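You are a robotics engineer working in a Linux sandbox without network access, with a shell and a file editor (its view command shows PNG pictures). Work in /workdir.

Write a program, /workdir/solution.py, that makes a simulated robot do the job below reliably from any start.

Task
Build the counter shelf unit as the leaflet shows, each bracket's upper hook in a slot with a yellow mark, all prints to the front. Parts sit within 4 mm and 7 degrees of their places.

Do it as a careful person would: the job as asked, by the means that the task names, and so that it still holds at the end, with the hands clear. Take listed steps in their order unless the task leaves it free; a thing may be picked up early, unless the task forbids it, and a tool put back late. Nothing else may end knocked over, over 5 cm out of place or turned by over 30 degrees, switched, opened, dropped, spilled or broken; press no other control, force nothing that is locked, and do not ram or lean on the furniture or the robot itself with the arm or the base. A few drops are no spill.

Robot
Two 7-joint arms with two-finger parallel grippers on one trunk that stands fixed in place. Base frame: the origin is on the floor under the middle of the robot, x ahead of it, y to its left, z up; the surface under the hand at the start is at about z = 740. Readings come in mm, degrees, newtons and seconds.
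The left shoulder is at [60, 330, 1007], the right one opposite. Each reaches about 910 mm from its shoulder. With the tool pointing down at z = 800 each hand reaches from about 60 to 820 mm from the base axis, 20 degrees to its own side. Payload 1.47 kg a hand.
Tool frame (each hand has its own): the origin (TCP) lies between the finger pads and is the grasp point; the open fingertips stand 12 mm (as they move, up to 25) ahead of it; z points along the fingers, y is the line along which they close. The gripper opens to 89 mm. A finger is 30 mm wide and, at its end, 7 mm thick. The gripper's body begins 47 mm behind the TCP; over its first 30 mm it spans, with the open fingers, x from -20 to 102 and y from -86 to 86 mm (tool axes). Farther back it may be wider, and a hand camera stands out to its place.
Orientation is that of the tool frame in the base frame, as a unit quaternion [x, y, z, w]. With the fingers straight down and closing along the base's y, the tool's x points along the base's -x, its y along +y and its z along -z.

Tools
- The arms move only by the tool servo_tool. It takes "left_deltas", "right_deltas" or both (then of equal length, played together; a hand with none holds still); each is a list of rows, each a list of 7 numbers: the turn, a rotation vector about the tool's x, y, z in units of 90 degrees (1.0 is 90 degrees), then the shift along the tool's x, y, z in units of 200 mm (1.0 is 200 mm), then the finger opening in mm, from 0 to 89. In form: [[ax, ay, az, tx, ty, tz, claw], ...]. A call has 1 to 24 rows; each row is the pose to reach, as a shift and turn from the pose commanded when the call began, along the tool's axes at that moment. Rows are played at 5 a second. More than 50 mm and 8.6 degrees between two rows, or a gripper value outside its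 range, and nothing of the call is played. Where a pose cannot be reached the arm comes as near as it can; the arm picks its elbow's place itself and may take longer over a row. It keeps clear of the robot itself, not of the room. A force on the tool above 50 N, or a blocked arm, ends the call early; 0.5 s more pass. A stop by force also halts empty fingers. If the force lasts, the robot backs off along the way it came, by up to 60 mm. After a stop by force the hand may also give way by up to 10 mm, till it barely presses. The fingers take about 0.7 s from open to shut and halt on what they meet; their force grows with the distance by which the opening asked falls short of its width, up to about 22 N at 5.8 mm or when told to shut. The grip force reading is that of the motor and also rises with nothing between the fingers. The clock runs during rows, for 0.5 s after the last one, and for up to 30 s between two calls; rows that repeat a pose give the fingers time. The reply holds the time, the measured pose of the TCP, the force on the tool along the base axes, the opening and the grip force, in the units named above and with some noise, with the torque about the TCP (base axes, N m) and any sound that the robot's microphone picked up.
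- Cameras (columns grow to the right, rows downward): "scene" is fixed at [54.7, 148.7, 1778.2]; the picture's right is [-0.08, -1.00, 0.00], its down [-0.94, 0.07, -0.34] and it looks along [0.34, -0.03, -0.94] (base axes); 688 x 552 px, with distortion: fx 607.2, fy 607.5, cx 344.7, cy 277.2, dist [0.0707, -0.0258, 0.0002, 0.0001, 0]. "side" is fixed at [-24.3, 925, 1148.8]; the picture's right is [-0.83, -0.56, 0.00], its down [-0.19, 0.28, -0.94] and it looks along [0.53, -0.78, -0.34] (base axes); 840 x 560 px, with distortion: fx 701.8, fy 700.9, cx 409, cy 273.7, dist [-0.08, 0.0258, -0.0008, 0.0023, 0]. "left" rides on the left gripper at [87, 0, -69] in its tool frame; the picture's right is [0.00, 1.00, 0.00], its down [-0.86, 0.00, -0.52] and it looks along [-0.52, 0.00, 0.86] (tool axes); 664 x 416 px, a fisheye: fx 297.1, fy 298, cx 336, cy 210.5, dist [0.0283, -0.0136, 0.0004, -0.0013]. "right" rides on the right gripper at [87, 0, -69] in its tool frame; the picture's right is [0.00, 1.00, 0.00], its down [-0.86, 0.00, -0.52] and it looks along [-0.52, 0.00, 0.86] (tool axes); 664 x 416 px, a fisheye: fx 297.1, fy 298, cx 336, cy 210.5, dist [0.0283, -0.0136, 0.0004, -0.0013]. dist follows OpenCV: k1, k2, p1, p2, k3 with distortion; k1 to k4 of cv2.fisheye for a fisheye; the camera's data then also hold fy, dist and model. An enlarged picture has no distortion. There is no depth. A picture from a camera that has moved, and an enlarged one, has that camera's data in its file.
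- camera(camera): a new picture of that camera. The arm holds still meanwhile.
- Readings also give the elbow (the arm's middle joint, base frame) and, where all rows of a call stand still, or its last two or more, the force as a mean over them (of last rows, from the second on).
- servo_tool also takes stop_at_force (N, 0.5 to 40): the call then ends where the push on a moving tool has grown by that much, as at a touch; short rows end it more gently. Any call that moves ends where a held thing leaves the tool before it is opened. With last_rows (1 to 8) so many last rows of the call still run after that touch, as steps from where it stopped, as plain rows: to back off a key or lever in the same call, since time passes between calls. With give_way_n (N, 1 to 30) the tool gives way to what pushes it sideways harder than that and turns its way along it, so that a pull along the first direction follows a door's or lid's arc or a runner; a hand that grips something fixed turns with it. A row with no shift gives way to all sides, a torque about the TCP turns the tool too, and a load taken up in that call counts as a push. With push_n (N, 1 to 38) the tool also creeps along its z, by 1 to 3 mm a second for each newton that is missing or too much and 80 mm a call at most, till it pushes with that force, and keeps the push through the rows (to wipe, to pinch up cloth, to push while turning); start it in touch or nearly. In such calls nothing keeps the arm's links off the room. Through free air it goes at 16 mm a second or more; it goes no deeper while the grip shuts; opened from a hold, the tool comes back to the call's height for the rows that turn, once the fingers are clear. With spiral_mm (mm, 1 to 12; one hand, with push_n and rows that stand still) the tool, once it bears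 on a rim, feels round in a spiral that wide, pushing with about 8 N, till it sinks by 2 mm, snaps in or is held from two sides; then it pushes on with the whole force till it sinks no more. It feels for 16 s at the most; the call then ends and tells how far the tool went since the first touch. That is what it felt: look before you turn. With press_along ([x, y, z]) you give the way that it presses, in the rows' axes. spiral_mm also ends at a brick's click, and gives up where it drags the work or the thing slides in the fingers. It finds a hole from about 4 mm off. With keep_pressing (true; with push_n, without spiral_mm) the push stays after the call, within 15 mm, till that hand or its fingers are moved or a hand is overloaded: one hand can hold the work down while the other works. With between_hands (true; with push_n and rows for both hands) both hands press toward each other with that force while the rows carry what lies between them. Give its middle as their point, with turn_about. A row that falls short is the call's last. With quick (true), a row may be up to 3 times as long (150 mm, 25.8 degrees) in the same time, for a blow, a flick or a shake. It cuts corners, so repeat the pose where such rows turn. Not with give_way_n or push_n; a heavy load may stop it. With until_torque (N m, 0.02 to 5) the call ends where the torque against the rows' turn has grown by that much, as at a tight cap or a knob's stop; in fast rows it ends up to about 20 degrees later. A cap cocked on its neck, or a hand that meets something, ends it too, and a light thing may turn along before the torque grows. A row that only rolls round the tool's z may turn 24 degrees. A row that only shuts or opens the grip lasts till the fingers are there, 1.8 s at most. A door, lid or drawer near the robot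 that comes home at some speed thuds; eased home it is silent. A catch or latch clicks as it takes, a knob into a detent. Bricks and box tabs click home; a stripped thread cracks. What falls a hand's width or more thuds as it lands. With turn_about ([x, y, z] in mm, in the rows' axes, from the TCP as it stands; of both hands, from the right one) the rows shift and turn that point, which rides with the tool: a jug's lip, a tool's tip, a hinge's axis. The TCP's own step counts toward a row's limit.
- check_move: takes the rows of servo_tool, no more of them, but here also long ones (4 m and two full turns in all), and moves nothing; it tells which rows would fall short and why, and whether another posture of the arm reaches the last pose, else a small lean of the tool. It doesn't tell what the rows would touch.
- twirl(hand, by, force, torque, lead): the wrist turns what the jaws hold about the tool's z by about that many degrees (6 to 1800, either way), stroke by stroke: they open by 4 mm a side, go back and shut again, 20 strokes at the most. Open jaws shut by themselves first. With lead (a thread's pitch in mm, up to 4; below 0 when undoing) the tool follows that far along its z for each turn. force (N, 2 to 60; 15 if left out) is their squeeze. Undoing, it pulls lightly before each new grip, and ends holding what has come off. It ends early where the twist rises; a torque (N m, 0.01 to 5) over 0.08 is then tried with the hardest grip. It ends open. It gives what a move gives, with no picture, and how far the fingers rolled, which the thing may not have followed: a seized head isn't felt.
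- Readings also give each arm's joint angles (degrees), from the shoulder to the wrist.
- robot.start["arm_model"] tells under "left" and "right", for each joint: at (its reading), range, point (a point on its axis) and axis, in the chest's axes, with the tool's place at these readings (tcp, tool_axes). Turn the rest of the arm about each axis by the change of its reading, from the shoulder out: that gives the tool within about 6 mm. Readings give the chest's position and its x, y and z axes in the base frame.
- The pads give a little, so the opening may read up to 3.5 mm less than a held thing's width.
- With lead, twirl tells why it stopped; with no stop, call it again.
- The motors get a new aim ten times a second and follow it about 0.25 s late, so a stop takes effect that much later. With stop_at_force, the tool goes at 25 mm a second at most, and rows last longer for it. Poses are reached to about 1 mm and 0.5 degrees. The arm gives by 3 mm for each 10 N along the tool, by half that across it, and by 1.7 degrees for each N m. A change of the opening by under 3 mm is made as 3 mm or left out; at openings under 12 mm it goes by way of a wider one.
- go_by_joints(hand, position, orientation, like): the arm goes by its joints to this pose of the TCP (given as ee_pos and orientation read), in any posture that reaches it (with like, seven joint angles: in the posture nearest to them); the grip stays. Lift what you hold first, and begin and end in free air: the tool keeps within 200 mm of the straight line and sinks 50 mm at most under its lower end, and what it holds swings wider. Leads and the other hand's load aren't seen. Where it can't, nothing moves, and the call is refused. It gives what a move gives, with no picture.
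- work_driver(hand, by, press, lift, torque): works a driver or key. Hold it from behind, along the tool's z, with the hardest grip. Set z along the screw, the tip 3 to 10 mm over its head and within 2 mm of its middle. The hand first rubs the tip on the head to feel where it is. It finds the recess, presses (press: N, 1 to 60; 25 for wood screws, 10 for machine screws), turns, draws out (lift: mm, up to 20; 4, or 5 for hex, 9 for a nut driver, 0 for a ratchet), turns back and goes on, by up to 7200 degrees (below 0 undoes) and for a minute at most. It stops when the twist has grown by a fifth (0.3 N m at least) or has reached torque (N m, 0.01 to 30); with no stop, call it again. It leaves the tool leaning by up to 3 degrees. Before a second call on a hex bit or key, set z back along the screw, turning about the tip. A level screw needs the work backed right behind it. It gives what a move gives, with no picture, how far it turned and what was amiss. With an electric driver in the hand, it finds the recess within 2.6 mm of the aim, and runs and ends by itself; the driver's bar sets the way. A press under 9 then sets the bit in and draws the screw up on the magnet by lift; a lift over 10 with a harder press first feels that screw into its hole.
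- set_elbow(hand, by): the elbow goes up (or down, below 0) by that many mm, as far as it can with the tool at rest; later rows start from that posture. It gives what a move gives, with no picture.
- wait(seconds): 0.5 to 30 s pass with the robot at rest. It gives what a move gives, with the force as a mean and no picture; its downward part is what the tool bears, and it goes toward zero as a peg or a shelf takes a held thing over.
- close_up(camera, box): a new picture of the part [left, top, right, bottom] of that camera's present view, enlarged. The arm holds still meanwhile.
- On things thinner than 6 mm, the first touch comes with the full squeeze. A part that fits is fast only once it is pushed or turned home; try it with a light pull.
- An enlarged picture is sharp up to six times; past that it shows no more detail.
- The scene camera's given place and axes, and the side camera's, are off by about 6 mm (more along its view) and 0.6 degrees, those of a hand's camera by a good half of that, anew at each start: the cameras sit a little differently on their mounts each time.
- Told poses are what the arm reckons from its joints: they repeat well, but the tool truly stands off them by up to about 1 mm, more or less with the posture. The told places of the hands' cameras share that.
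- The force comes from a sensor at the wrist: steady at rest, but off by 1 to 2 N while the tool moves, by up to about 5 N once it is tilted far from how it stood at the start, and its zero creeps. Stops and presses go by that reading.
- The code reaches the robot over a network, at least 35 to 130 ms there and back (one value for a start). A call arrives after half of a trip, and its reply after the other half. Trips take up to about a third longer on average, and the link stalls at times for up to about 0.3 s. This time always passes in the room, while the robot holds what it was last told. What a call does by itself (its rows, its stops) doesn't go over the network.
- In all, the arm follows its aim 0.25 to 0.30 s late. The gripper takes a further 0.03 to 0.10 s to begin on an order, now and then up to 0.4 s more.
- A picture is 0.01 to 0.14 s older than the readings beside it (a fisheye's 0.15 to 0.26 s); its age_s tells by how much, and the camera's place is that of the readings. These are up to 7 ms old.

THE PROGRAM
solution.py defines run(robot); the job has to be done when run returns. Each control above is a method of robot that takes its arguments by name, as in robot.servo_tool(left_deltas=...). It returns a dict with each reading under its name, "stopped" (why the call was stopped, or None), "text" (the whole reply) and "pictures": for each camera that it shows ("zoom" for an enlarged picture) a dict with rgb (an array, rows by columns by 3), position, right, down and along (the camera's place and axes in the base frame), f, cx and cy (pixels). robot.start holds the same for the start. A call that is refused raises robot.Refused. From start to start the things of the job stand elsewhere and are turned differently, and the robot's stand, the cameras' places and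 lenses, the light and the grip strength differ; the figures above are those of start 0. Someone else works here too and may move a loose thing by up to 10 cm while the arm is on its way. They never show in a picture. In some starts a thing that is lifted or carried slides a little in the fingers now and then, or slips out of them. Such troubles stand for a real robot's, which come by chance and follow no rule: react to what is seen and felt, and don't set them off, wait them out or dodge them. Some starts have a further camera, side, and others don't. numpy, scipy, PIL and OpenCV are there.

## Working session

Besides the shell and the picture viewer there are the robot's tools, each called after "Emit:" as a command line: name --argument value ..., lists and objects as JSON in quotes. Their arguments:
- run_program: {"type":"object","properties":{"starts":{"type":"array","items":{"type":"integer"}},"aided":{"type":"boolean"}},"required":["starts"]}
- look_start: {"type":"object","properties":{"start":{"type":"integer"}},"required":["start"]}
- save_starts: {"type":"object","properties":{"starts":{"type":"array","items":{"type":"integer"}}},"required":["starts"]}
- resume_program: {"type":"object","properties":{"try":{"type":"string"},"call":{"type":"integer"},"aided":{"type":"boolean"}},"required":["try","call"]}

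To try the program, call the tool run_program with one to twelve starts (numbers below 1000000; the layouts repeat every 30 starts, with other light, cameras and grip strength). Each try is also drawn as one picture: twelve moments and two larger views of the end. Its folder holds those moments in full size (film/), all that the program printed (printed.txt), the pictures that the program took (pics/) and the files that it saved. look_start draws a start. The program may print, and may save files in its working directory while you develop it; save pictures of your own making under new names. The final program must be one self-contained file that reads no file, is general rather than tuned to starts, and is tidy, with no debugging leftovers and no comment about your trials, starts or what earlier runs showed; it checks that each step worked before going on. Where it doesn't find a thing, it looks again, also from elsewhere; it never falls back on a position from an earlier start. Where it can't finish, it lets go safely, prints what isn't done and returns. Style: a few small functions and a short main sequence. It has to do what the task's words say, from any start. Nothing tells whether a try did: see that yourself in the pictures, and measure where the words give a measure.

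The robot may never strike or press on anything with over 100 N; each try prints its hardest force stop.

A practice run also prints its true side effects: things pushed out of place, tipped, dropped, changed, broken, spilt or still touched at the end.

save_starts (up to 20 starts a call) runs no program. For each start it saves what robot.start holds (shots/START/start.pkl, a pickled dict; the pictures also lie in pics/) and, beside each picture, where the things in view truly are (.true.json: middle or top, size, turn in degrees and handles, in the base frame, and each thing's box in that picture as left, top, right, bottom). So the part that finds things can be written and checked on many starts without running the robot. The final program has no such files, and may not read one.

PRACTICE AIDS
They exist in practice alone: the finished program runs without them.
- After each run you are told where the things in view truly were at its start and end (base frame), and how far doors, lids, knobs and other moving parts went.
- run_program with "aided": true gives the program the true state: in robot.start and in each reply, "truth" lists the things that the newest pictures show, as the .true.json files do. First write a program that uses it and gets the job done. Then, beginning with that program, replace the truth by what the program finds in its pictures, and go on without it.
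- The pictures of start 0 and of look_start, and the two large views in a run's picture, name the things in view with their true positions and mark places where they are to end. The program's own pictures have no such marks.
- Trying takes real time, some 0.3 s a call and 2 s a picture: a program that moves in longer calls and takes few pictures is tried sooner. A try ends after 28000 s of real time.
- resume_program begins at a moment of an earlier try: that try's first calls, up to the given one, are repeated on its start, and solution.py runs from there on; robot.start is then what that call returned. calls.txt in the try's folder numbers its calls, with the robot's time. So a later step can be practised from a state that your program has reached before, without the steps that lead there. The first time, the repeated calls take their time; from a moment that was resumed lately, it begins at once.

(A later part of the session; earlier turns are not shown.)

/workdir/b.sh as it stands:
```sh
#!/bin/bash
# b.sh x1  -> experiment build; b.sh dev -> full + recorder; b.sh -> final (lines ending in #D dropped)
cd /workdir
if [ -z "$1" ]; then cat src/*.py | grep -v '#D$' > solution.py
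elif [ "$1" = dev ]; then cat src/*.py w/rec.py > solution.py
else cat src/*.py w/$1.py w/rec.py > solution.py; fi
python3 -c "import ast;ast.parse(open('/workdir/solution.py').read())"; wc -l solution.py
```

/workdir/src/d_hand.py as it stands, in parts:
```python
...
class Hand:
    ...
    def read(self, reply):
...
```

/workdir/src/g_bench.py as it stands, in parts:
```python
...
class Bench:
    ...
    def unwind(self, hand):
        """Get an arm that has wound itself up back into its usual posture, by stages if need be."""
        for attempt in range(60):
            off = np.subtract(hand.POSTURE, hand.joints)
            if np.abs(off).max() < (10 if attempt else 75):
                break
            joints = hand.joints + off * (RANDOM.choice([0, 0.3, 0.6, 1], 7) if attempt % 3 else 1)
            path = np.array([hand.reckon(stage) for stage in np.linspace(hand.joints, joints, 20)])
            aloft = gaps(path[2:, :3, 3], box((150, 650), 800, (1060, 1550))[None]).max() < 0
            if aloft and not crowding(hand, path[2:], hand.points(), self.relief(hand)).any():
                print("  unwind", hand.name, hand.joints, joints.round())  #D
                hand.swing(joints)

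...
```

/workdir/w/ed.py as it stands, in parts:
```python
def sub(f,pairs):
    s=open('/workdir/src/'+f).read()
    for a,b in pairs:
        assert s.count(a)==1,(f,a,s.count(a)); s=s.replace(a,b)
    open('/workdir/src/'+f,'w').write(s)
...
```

```bash
cd /workdir && cat src/i_work.py src/j_job.py
```

```text
# ---------------------------------------------------------------- taking and setting

def refit(thing, views, others, spread):
    """Move a thing to where the views show it, if they take in its place at all."""
    found = fit(thing, views, others, spread)
    note(thing, found, views)  #D
    if 0 < found.match < FOUND:
        thing.match = 0.0
        raise Lost(f"the {thing.kind} is not where it was")
    thing.pose = found.pose


def right_way_round(part, turns, views, others, spread):
    """Of the part turned in several ways, the one that suits the views and has its print where it belongs."""
    guesses = [Thing(part.kind, part.pose @ turn) for turn in turns]
    fits = [fit(guess, views, others, spread(guess)) for guess in guesses]
    print("  inspect", part.kind, [(round(t.match, 2), round(float(printed(t, views, others)), 2)) for t in fits])  #D
    return max(fits, key=lambda t: credit(t, views, others) + printed(t, views, others) + 0.02 * (t is fits[0]))


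def inspect(bench, part):
    """Look at a loose part from both sides and settle which way round it is."""
    views, others, turns = bench.close_ups(part), hiders(part, bench.things()), flips(part.kind)
    if not at_rest(part):
        part.pose = puzzle_out(part, views, others, 12).pose
    if at_rest(part):
        turns = turns[:len(turns) // 2]
    elif len(symmetries(part.kind)) > 1:
        turns = [max(turns, key=lambda turn: (part.pose @ turn)[2, 2])]
    part.pose = right_way_round(part, turns, views, others, lambda t: leeway(t, 4, 10 if t.kind == "upright" else 2)).pose
    refit(part, views, others, leeway(part, 1, 1))
    if part.kind == "upright":
        part.marks = yellowness(part, views, others)
    part.inspected = True


def seize(bench, hand, part, grasp):
    """Bring the fingers round a part and shut them.  Gives the part's pose in the tool's frame."""
    def tool(back):
        return part.pose @ grasp.aim @ pose(z=-back)

    hand.claw, hand.grasp, others = grasp.claw, grasp, hiders(part, bench.things())
    bench.travel(hand, tool(70))
    refit(part, bench.peer(hand, part, part.corners()), others, leeway(part, 3, 1.5))
    hand.close_in(tool(grasp.depth + 15))
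    refit(Thing(part.kind, part.pose), [hand.look(part.corners())], others, leeway(part, 0.7, 0.5))
    if hand.move(tool(4), 4, stop_at_force=6):
        hand.move(tool(-6 if grasp.depth < 10 else 0), 2, stop_at_force=5)
    if norm(apply(inv(hand.pose), tool(0)[:3, 3]).clip((-9, -9, 0))) > 4:
        let_go(bench, hand, -hand.pose[:3, 2])
        raise Trouble(f"the fingers did not get round the {part.kind}")
    if hand.stopped:
        hand.move(hand.pose @ pose(z=fingertip(grasp.claw) - fingertip(grasp.width) - 1))
    hand.grip(0)
    off = vector(inv(hand.pose) @ tool(0)) * [1, 0, 1, 0, 1, 0]
    print("  gripped", hand.opening, hand.force, off)  #D
    if not -min(4, grasp.width / 2) < hand.opening - grasp.width < min(3, grasp.width / 2) + grasp.wedge:
        part.match = 0.0
        let_go(bench, hand, -hand.pose[:3, 2])
        raise Lost(f"the {part.kind} is not between the fingers")
    return pose(*off) @ inv(grasp.pose)


def take(bench, hand, part, grasp):
    """Grip a loose part and lift it out.  One that had fallen has to be looked at again in the hand."""
    bench.park(hand.mate)
    held = seize(bench, hand, part, grasp)
    bench.loose.remove(part)
    hand.load, part.inspected, part.pose = part, at_rest(part) or not grasps_anyhow(part.kind), held
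    rises = [pose(z=up) @ hand.pose for up in range(50, 320, 15)]
    clear = rises[np.argmax(crowding(hand, rises, apply(held, skin(part.shape.boxes)), bench.relief()) < 3)]
    if not hand.move(clear, 4, stop_at_force=12) and hand.stopped:
        let_go(bench, hand, -hand.pose[:3, 2])
        raise Lost(f"the {part.kind} did not come along")


def let_go(bench, hand, way):
    hand.load = None
    hand.grip(hand.grasp.claw)
    bench.withdraw(hand, way, hand.grasp.depth + 25)


def slack(hand, stiff):
    """How far a load may have slid in the fingers, in its own axes; stiff is what the pads allow."""
    pinched = np.abs(hand.load.pose[1, :3]) > 0.7
    return np.r_[np.where(pinched, stiff, 1.6), np.where(pinched, 0.9, 0.7 * stiff)]


def hand_over(bench, giver, seat):
    """Let the other hand look at the part and, if it has to be held otherwise, take it over."""
    if not (plan := choose_takeover(bench, giver, seat)):
        lay_down(bench, giver)
        raise Lost(f"the {seat.kind} has to be taken anew")
    taker, (grasp, giver.load.pose, place) = giver.mate, plan
    bench.go(giver, place)
    taker.claw, part = grasp.claw, giver.held()[0]
    bench.travel(taker, part.pose @ grasp.pose @ pose(z=-130))
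    views = bench.peer(taker, part, part.corners(25))
    found = locate(part, views, [], slack(giver, 0.6))
    found = right_way_round(found, flips(part.kind)[:4 if part.kind in ("fence", "bracket") else 1], views, [], lambda t: leeway(t, 1, 1))
    note(part, found, views, "shown")  #D
    if found.match < FOUND:
        raise Trouble(f"the {part.kind} is not to be seen in the fingers")
    giver.load.pose, giver.load.inspected = inv(giver.pose) @ found.pose, True
    fitting = [load for _, _, load in takeovers(part.kind, giver.load.pose, giver.grasp.claw, [(0, grasp)])]
    as_thought = norm(found.corners() - part.corners(), axis=1).max() < 35 and fitting and np.allclose(fitting[0], giver.load.pose)
    if as_thought and not ready(bench, giver, seat):
        giver.load.pose = seize(bench, taker, found, grasp)
        taker.load = giver.load
        let_go(bench, giver, -giver.pose[:3, 2])


def watch(bench, hand, seat):
    """See with the other hand how the part lies in the fingers, against its carriers; whether it has slid or turned."""
    part, things = hand.held()[0], bench.things()
    view = hand.mate.look(np.vstack([part.corners(8), *map(seat.focus, seat.carriers)]))
    fits = [fit(c, [view], [part, *hiders(c, things)], (2, 2, 2, 0.05, 0.05, 0.05)) for c in seat.carriers]
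    for c, found in zip(seat.carriers, fits):  #D
        note(c, found, [view], "ref")  #D
    errors = [found.middle() - c.middle() for c, found in zip(seat.carriers, fits) if found.match > FOUND]
    view.tool = pose(*-np.sum(errors, 0) / len(errors)) @ view.tool if errors else view.tool
    found = locate(part, [view], things, slack(hand, 0.03))
    note(part, found, [view], "held")  #D
    hand.load.inspected = not 0 < found.match < FOUND - 0.07
    moved = found.match > FOUND and norm(found.corners() - part.corners(), axis=1).max() > 1.6
    if moved:
        hand.load.pose = inv(hand.pose) @ found.pose
    return moved


def ready(bench, hand, seat):
    """Whether the hand holds its part firmly, in a known way, and so that it can set it."""
    cost, _ = setting_cost(hand, seat, hand.load.pose, hand.grasp.claw, bench.relief())
    return hand.load.inspected and cost < np.inf and purchase(seat.kind, hand.load.pose) > 120


def line_up(hand, seat):
    """Close in on the mouth of a seat in short steps, each of which takes out some of the sideways error."""
    mouth, out = seat.way[1, :3], unit(seat.way[0, :3] - seat.way[1, :3])
    hand.close_in(seat.tool(hand.load.pose, seat.way[1] + np.r_[14 * out, 0]), hand.load.pose[:3, 3])
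    for gap in (10, 7, 4.5, 2, 0):
        off = mouth + gap * out - seat.reached(hand)
        if not seat.nudge(hand, 0.45 * off + 0.55 * (off @ out) * out, 1.5, 2.5):
            break
    print("   at", seat.reached(hand))  #D


def advance(hand, seat, last, stop):
    """Bring the load along one leg of a seat's way.  Where it meets a rim, tap round for the gap."""
    def left():
        return (stop[:3] - seat.reached(hand)) @ way

    way = unit(stop[:3] - last[:3])
    across, least, taps = np.linalg.svd(way[None])[2][1:], np.inf, 0
    while left() > 0 and taps < 8:
        if seat.nudge(hand, way * min(left(), 13), 1.0, 2.5) and left() > 1.5:
            seat.nudge(hand, way * left(), 4 if left() > 40 else 1.5, 5)
        print("  felt", stop, "at", seat.reached(hand), hand.force)  #D
        if left() < 3.5 - min(stop[2], 0):
            break
        if left() < least - 2.5:
            least, middle, taps = left(), seat.reached(hand), 0
        taps += 1
        aside = 0.8 * taps ** 0.5 * np.array([np.cos(2.4 * taps), np.sin(2.4 * taps)])
        seat.nudge(hand, -2 * way, 2, 7)
        seat.nudge(hand, (aside + across @ (middle - seat.reached(hand))) @ across, 2, 4)
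    return taps < 8


def feel_in(hand, seat):
    """Follow the seat's way in by touch, as far as the load goes."""
    for last, stop in zip(seat.way[1:], seat.way[2:]):
        if stop[3] != last[3]:
            pivot = seat.pose() @ pose(*seat.reached(hand))
            hand.move(pivot @ pose(ry=stop[3] - last[3]) @ inv(pivot) @ hand.pose, stop_at_force=7)
        if not advance(hand, seat, last, stop):
            break


def draw_out(hand, seat):
    for last, stop in zip(seat.way[::-1], seat.way[-2::-1]):
        advance(hand, seat, last, stop)


def put(bench, hand, seat):
    """Set what the hand holds into its seat, and let go only once it is seen to be home."""
    hand.load.pose = setting_cost(hand, seat, hand.load.pose, hand.grasp.claw, bench.relief())[1]
    bench.go(hand, seat.tool(hand.load.pose, seat.way[0]))
    for carrier in seat.carriers:
        refit(carrier, bench.peer(hand, carrier, seat.focus(carrier)), hiders(carrier, bench.things()), Seat.SPREADS[carrier.kind])
    bench.post_watcher(hand, [seat.tool(hand.load.pose, stop) for stop in seat.way[[0, 1, -1]]])
    for _ in range(4):
        watch(bench, hand, seat)
        if not ready(bench, hand, seat):
            raise Trouble(f"the {seat.kind} has slid too far in the fingers")
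        line_up(hand, seat)
        if not watch(bench, hand, seat):
            feel_in(hand, seat)
            watch(bench, hand, seat)
            if np.all(np.abs(seat.reached(hand) - seat.end[:3]) < (4, 4, 3.5)):
                break
        draw_out(hand, seat)
    else:
        raise Trouble(f"the {seat.name} does not go in")
    part, part.pose = hand.load, seat.pose()
    bench.loose.append(part)
    let_go(bench, hand, UP)
    bench.park(hand.mate)
    if not accept(bench, seat, part, bench.peer(hand, part, part.corners())):
        raise Lost(f"the {seat.name} is not in its place")


def accept(bench, seat, part, views):
    """Count a loose part as built in if the views show it home in the seat."""
    found = seat.seen(views, [t for t in bench.things() if t is not part])
    if found.match > FOUND:
        seat.part, part.pose = part, found.pose
        bench.loose.remove(part)
        bench.built.append(part)
    return seat.part is not None


def fetch(bench, seat):
    """Get a part for the seat into a hand, looked over and held so that it can be set."""
    while not bench.holder():
        part, hand, grasp = choose(bench, seat)
        if part.inspected or at_rest(part) and len(symmetries(part.kind)) > 1:
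            take(bench, hand, part, grasp)
        else:
            inspect(bench, part)
    for _ in range(5):
        if ready(bench, bench.holder(), seat):
            return bench.holder()
        hand_over(bench, bench.holder(), seat)
    raise Trouble(f"the {seat.kind} is not held so that it can be set")


def draw_near(bench):
    """If the base stands too far off for the hands, drag it nearer by its front channel, as far as there is room."""
    def remoteness(shift):
        return min(norm((base.pose[:3, 3] + shift - hand.shoulder)[:2]) for hand in bench.hands)

    def cost(hand, grasp):
        return taking_cost(hand, base, grasp, relief) + taking_cost(hand, Thing("base", pose(*shift) @ base.pose), grasp, relief)

    base, relief = bench.built[0], Relief(bench.loose + bench.fixed, bench.area, TABLE, None)
    track = np.linspace(0.4, 1, 4)[:, None, None]
    footprint = apply(base.pose, skin([box(125, (-114, 16), (25, 25))]))
    shifts = [s for s in np.mgrid[-120:1:10, -60:61:10, :1].reshape(3, -1).T if relief.crowding(footprint + track * s).max() <= 1]
    shift = min(shifts, key=lambda s: max(remoteness(s), 620) + 0.2 * norm(s), default=np.zeros(3))
    if remoteness(0) > max(660, remoteness(shift) + 20):
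        grasps = [Grasp(pose(0, -104.9, 34.8), 12, side, lean, 10.3, 12) for side in (0, 180) for lean in range(-30, 31, 10)]
        hand, grasp = min(itertools.product(bench.hands, grasps), key=lambda plan: cost(*plan))
        bench.park(hand.mate)
        seize(bench, hand, base, grasp)
        hand.shift(shift + 4 * unit(shift), 6, stop_at_force=38)
        print("  dragged", shift, hand.pose[:3, 3], hand.force, hand.opening)  #D
        hand.shift(-4 * unit(shift))
        let_go(bench, hand, UP)
        for thing in bench.built:
            thing.pose = pose(*shift) @ thing.pose
        follow_base(bench, bench.overview())
        print("  base", vector(base.pose))  #D


def recover(bench, seat, trouble):
    """Draw the hands back after a trouble.  If something has gone astray, find out where everything is now."""
    for hand in bench.hands:
        hand.shunned += [] if isinstance(trouble, Lost) else [hand.pose]
    bench.retreat()
    if isinstance(trouble, Lost):
        look_round(bench, [], seat)
        for part in [t for t in bench.loose if t.kind == seat.kind and not at_rest(t)]:
            if not (distance(part, seat.filled()) < 10 and accept(bench, seat, part, bench.close_ups(part))):
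                inspect(bench, part)


def fill(bench, seat):
    """Fill a seat; after any trouble, recover and try again."""
    trouble = None
    for hand in bench.hands:
        hand.shunned = []
    for _ in range(8):
        try:
            if trouble:
                recover(bench, seat, trouble)
            if len(bench.built) <= 3 and not bench.holder():
                draw_near(bench)
            if not seat.part:
                put(bench, fetch(bench, seat), seat)
            return
        except Trouble as caught:
            print(f"{seat.name}: {caught}")
            trouble = caught
    raise Trouble(f"the {seat.name} could not be set")


def lay_down(bench, hand):
    """Lower what a hand holds onto a free spot of the table and let go of it."""
    low = apply(hand.pose, hand.points())[:, 2].min()
    relief, start = bench.relief(hand), frame((0, 0, hand.pose[2, 3] - low + TABLE + 26), hand.pose[:3, :3].T)
    spots = RANDOM.uniform((relief.brink + 50, -400, 0, 0, 0, -180), (750, 560, 0, 0, 0, 180), (6000, 6))
    poses = np.array([pose(*spot) @ start for spot in spots])
    poses = poses[(strain(hand, poses) < 0.9) & (np.abs(hand.posture(poses)[4]) < 175)]
    bench.go(hand, poses[np.argmin([crowding(hand, tool, hand.points(), relief) + strain(hand, tool) for tool in poses])])
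    hand.shift((0, 0, -60), 3, stop_at_force=4)
    let_go(bench, hand, UP)

# ---------------------------------------------------------------- the job

def marked_slots(bench, posts):
    """The heights of the two slots with a yellow mark.  If these have not shown yet, the uprights are looked at again."""
    for post in (None, *posts):
        if post:
            post.marks = yellowness(post, bench.close_ups(post), hiders(post, bench.things()))
        marked = SLOTS[np.maximum(posts[0].marks, posts[1].marks) > 0.7]
        if len(marked) == 2:
            return marked
    raise Trouble("the two yellow marks are not to be seen")


def leaflet(bench):
    """The seats in the leaflet's order; each is worked out once those before it are filled."""
    def drop(depth):
        return [(0, 0, depth + 28, 0), (0, 0, depth + 3, 0), (0, 0, -4, 0)]

    base = bench.built[0]
    sockets = [Seat(f"{name} upright", [base], pose(side * POST, 0, FLOOR), drop(35))
               for side, name in zip(SIDES, ("left", "right"))]
    yield from sockets
    yield Seat("bottom fence", [base], pose(0, -104.9, 23), drop(12))
    posts = [seat.part for seat in sockets]
    for name, depth, end in (("lower", 197, 20), ("upper", 100, -4)):
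        way = [(0, 0, depth + up, 1.6) for up in (30, 6, -20)] + [(0, 0, end, 0)]
        yield Seat(f"{name} panel", posts, pose(z=-depth), way, POST_TOP)
    for name, slot in zip(("lower", "upper"), marked_slots(bench, posts)):
        for side, post in zip(("left", "right"), posts):
            way = [(-38, 0, 7.4, 0), (-12, 0, 7.4, 0), (1.2, 0, 7.4, 0), (1.2, 0, -4, 0)]
            yield Seat(f"{name} {side} bracket", [post], pose(0, -10, 5.8, rz=90), way, slot)
        shelf = Seat(f"{name} shelf", posts, pose(0, -57.7, -6.2), [(0, -20, 38, 0), (0, 0, 15, 0), (0, 0, -4, 0)], slot)
        yield shelf
        yield Seat(f"{name} fence", [shelf.part], pose(0, -40.9, 17.4), drop(13))
        for side, x in (("left", -35), ("right", 35)):
            yield Seat(f"{name} {side} divider", [shelf.part], pose(x, 2.5, 18, rz=90), drop(12))
    yield Seat("header", posts, pose(z=-12), drop(12), POST_TOP)


def stand_down(bench):
    """Lay down what is still held and take the hands away."""
    try:
        bench.retreat()
        if bench.holder():
            lay_down(bench, bench.holder())
            bench.retreat()
    except Trouble as trouble:
        print(f"The hands could not be cleared: {trouble}.")


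def run(robot):
    bench = Bench(robot)
    begin(bench)  #D
    try:
        take_stock(bench)
        for seat in leaflet(bench):
            mark(bench, seat)  #D
            fill(bench, seat)
        print("The shelf unit is built.")
    except Trouble as trouble:
        left = collections.Counter(PARTS) - collections.Counter(t.kind for t in bench.built)
        print(f"Not done, as {trouble}. Still to be set: {', '.join(f'{n} x {kind}' for kind, n in left.items())}.")
    stand_down(bench)
```

```bash
cd /workdir && cat > /tmp/e1.py <<'EOF'
exec(open('/workdir/w/ed.py').read())
sub('src/g_bench.py', [
("""        for attempt in range(60):
            off = np.subtract(hand.POSTURE, hand.joints)
""","""        for attempt in range(200):
            off = np.subtract(hand.POSTURE, hand.joints)
"""),
])
EOF
cat w/ed.py; python3 /tmp/e1.py; cat w/rec.py; ./b.sh dev; mkdir -p old/src_033 && cp src/* old/src_033/
```

```text
def sub(f,pairs):
    s=open('/workdir/src/'+f).read()
    for a,b in pairs:
        assert s.count(a)==1,(f,a,s.count(a)); s=s.replace(a,b)
    open('/workdir/src/'+f,'w').write(s)
def between(f,a,b,new):
    s=open('/workdir/src/'+f).read(); i=s.index(a); j=s.index(b,i) if b else len(s)
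    open('/workdir/src/'+f,'w').write(s[:i]+new+s[j:])

# ---- dev recorder
import pickle as _pk, time as _tm, builtins as _bi, traceback as _tb
def print(*a,**k):
    with open('log.txt','a') as f: _bi.print(*a,**k,file=f)
np.set_printoptions(precision=2,suppress=True,linewidth=200)
_LOG=[]; _TRUTH=[None]; _TAG=['']; _FITS=[]; _B=[None]
_look0=Hand.look
def _look(self,at=None):
    v=_look0(self,at); v.index=len(_LOG)
    _LOG.append(dict(pic={k:x for k,x in v.picture.items() if k!='rgb'},hand=self.name,tool=v.tool,opening=self.opening,blocks=list(v.blocks),mload=(self.mate.load.kind,self.mate.pose@self.mate.load.pose) if self.mate.load else None,mount=self.mount.copy(),joints=self.joints,tag=_TAG[0],truth=_TRUTH[0],load=(self.load.kind,self.load.pose) if self.load else None,call=SPY.n))
    _pk.dump(_LOG,open('views.pkl','wb')); return v
Hand.look=_look
def note(thing,found,views,tag=''):
    print('  fit',tag,thing.kind,'%.2f'%found.match,vector(inv(thing.pose)@found.pose),'v',[v.index for v in views])
    _FITS.append(dict(kind=thing.kind,before=thing.pose,after=found.pose,match=found.match,views=[v.index for v in views],tools=[v.tool for v in views],tag=tag,seat=_TAG[0],things=[(t.kind,t.pose) for t in _B[0].things() if t is not thing]))
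    _pk.dump(_FITS,open('fits.pkl','wb'))
def begin(bench): _B[0]=bench; _TAG[0]='survey'
def mark(bench,seat):
    _TAG[0]=seat.name
    if seat.name=='left upright': print([(t.kind[:3],round(t.match,2)) for t in bench.things()],[h.mount for h in bench.hands])
    print('==',seat.name,'call',SPY.n,'t',SPY.time,'cpu %.0f'%_tm.process_time())
    st=lambda L:[(t.kind,t.pose,t.inspected,t.marks) for t in L]
    _pk.dump(dict(call=SPY.n,start=dict(arm_model=SPY.start['arm_model'],pictures={h.name:{k:x for k,x in h.lens.items() if k!='rgb'} for h in bench.hands}),loose=st(bench.loose),built=st(bench.built),fixed=st(bench.fixed),area=bench.area,hands=[(h.mount,h.claw) for h in bench.hands]),open('state_%s.pkl'%seat.name.replace(' ','_'),'wb'))
class _Spy:
    def __init__(s,r): s.r=r; s.start=r.start; s.Refused=r.Refused; s.n=0; s.time=0
    def __getattr__(s,k):
        f=getattr(s.r,k)
        def g(**kw):
            r=f(**kw); s.n+=1; s.kw=kw; s.time=r.get('time',s.time); s.last=r
            if r.get('truth'): _TRUTH[0]=r['truth']
            if r.get('stopped'): print('   [%d] stop: %s'%(s.n,r['stopped'][:80]))
            return r
        return g
_run0=run
def run(robot):
    global SPY
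    SPY=_Spy(robot); t=_tm.time(); c=_tm.process_time()
    _pk.dump(robot.start.get('truth'),open('truth.pkl','wb'))
    try: _run0(SPY)
    except Exception as e: print(_tb.format_exc()[-900:]); _bi.print('EXC',_TAG[0],repr(e)[:150])
    finally: print('calls',SPY.n,'sim',SPY.time,'real %.0f cpu %.0f'%(_tm.time()-t,_tm.process_time()-c))
cv2.setNumThreads(1)
try:
    import ctypes as _ct
        _d=_ct.CDLL(_l)
        for _n in ('openblas_set_num_threads','scipy_openblas_set_num_threads64_','scipy_openblas_set_num_threads','openblas_set_num_threads64_'):
            if hasattr(_d,_n): getattr(_d,_n)(1)
except Exception: pass
1928 solution.py
  File "/tmp/e1.py", line 2, in <module>
    sub('src/g_bench.py', [
    ~~~^^^^^^^^^^^^^^^^^^^^
    ("""        for attempt in range(60):
    ^^^^^^^^^^^^^^^^^^^^^^^^^^^^^^^^^^^^^
    ...<3 lines>...
    """),
    ^^^^^
    ])
    ^^
  File "<string>", line 2, in sub
FileNotFoundError: [Errno 2] No such file or directory: '/workdir/src/src/g_bench.py'
```

```bash
cd /workdir && sed -i "s#sub('src/g_bench.py'#sub('g_bench.py'#" /tmp/e1.py && python3 /tmp/e1.py && ./b.sh dev && cp src/* old/src_033/
du -sh runs; df -h /workdir | tail -1
```

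```text
1928 solution.py
4.5G	runs
/dev/vda        252G  6.2G   75G   8% /
```

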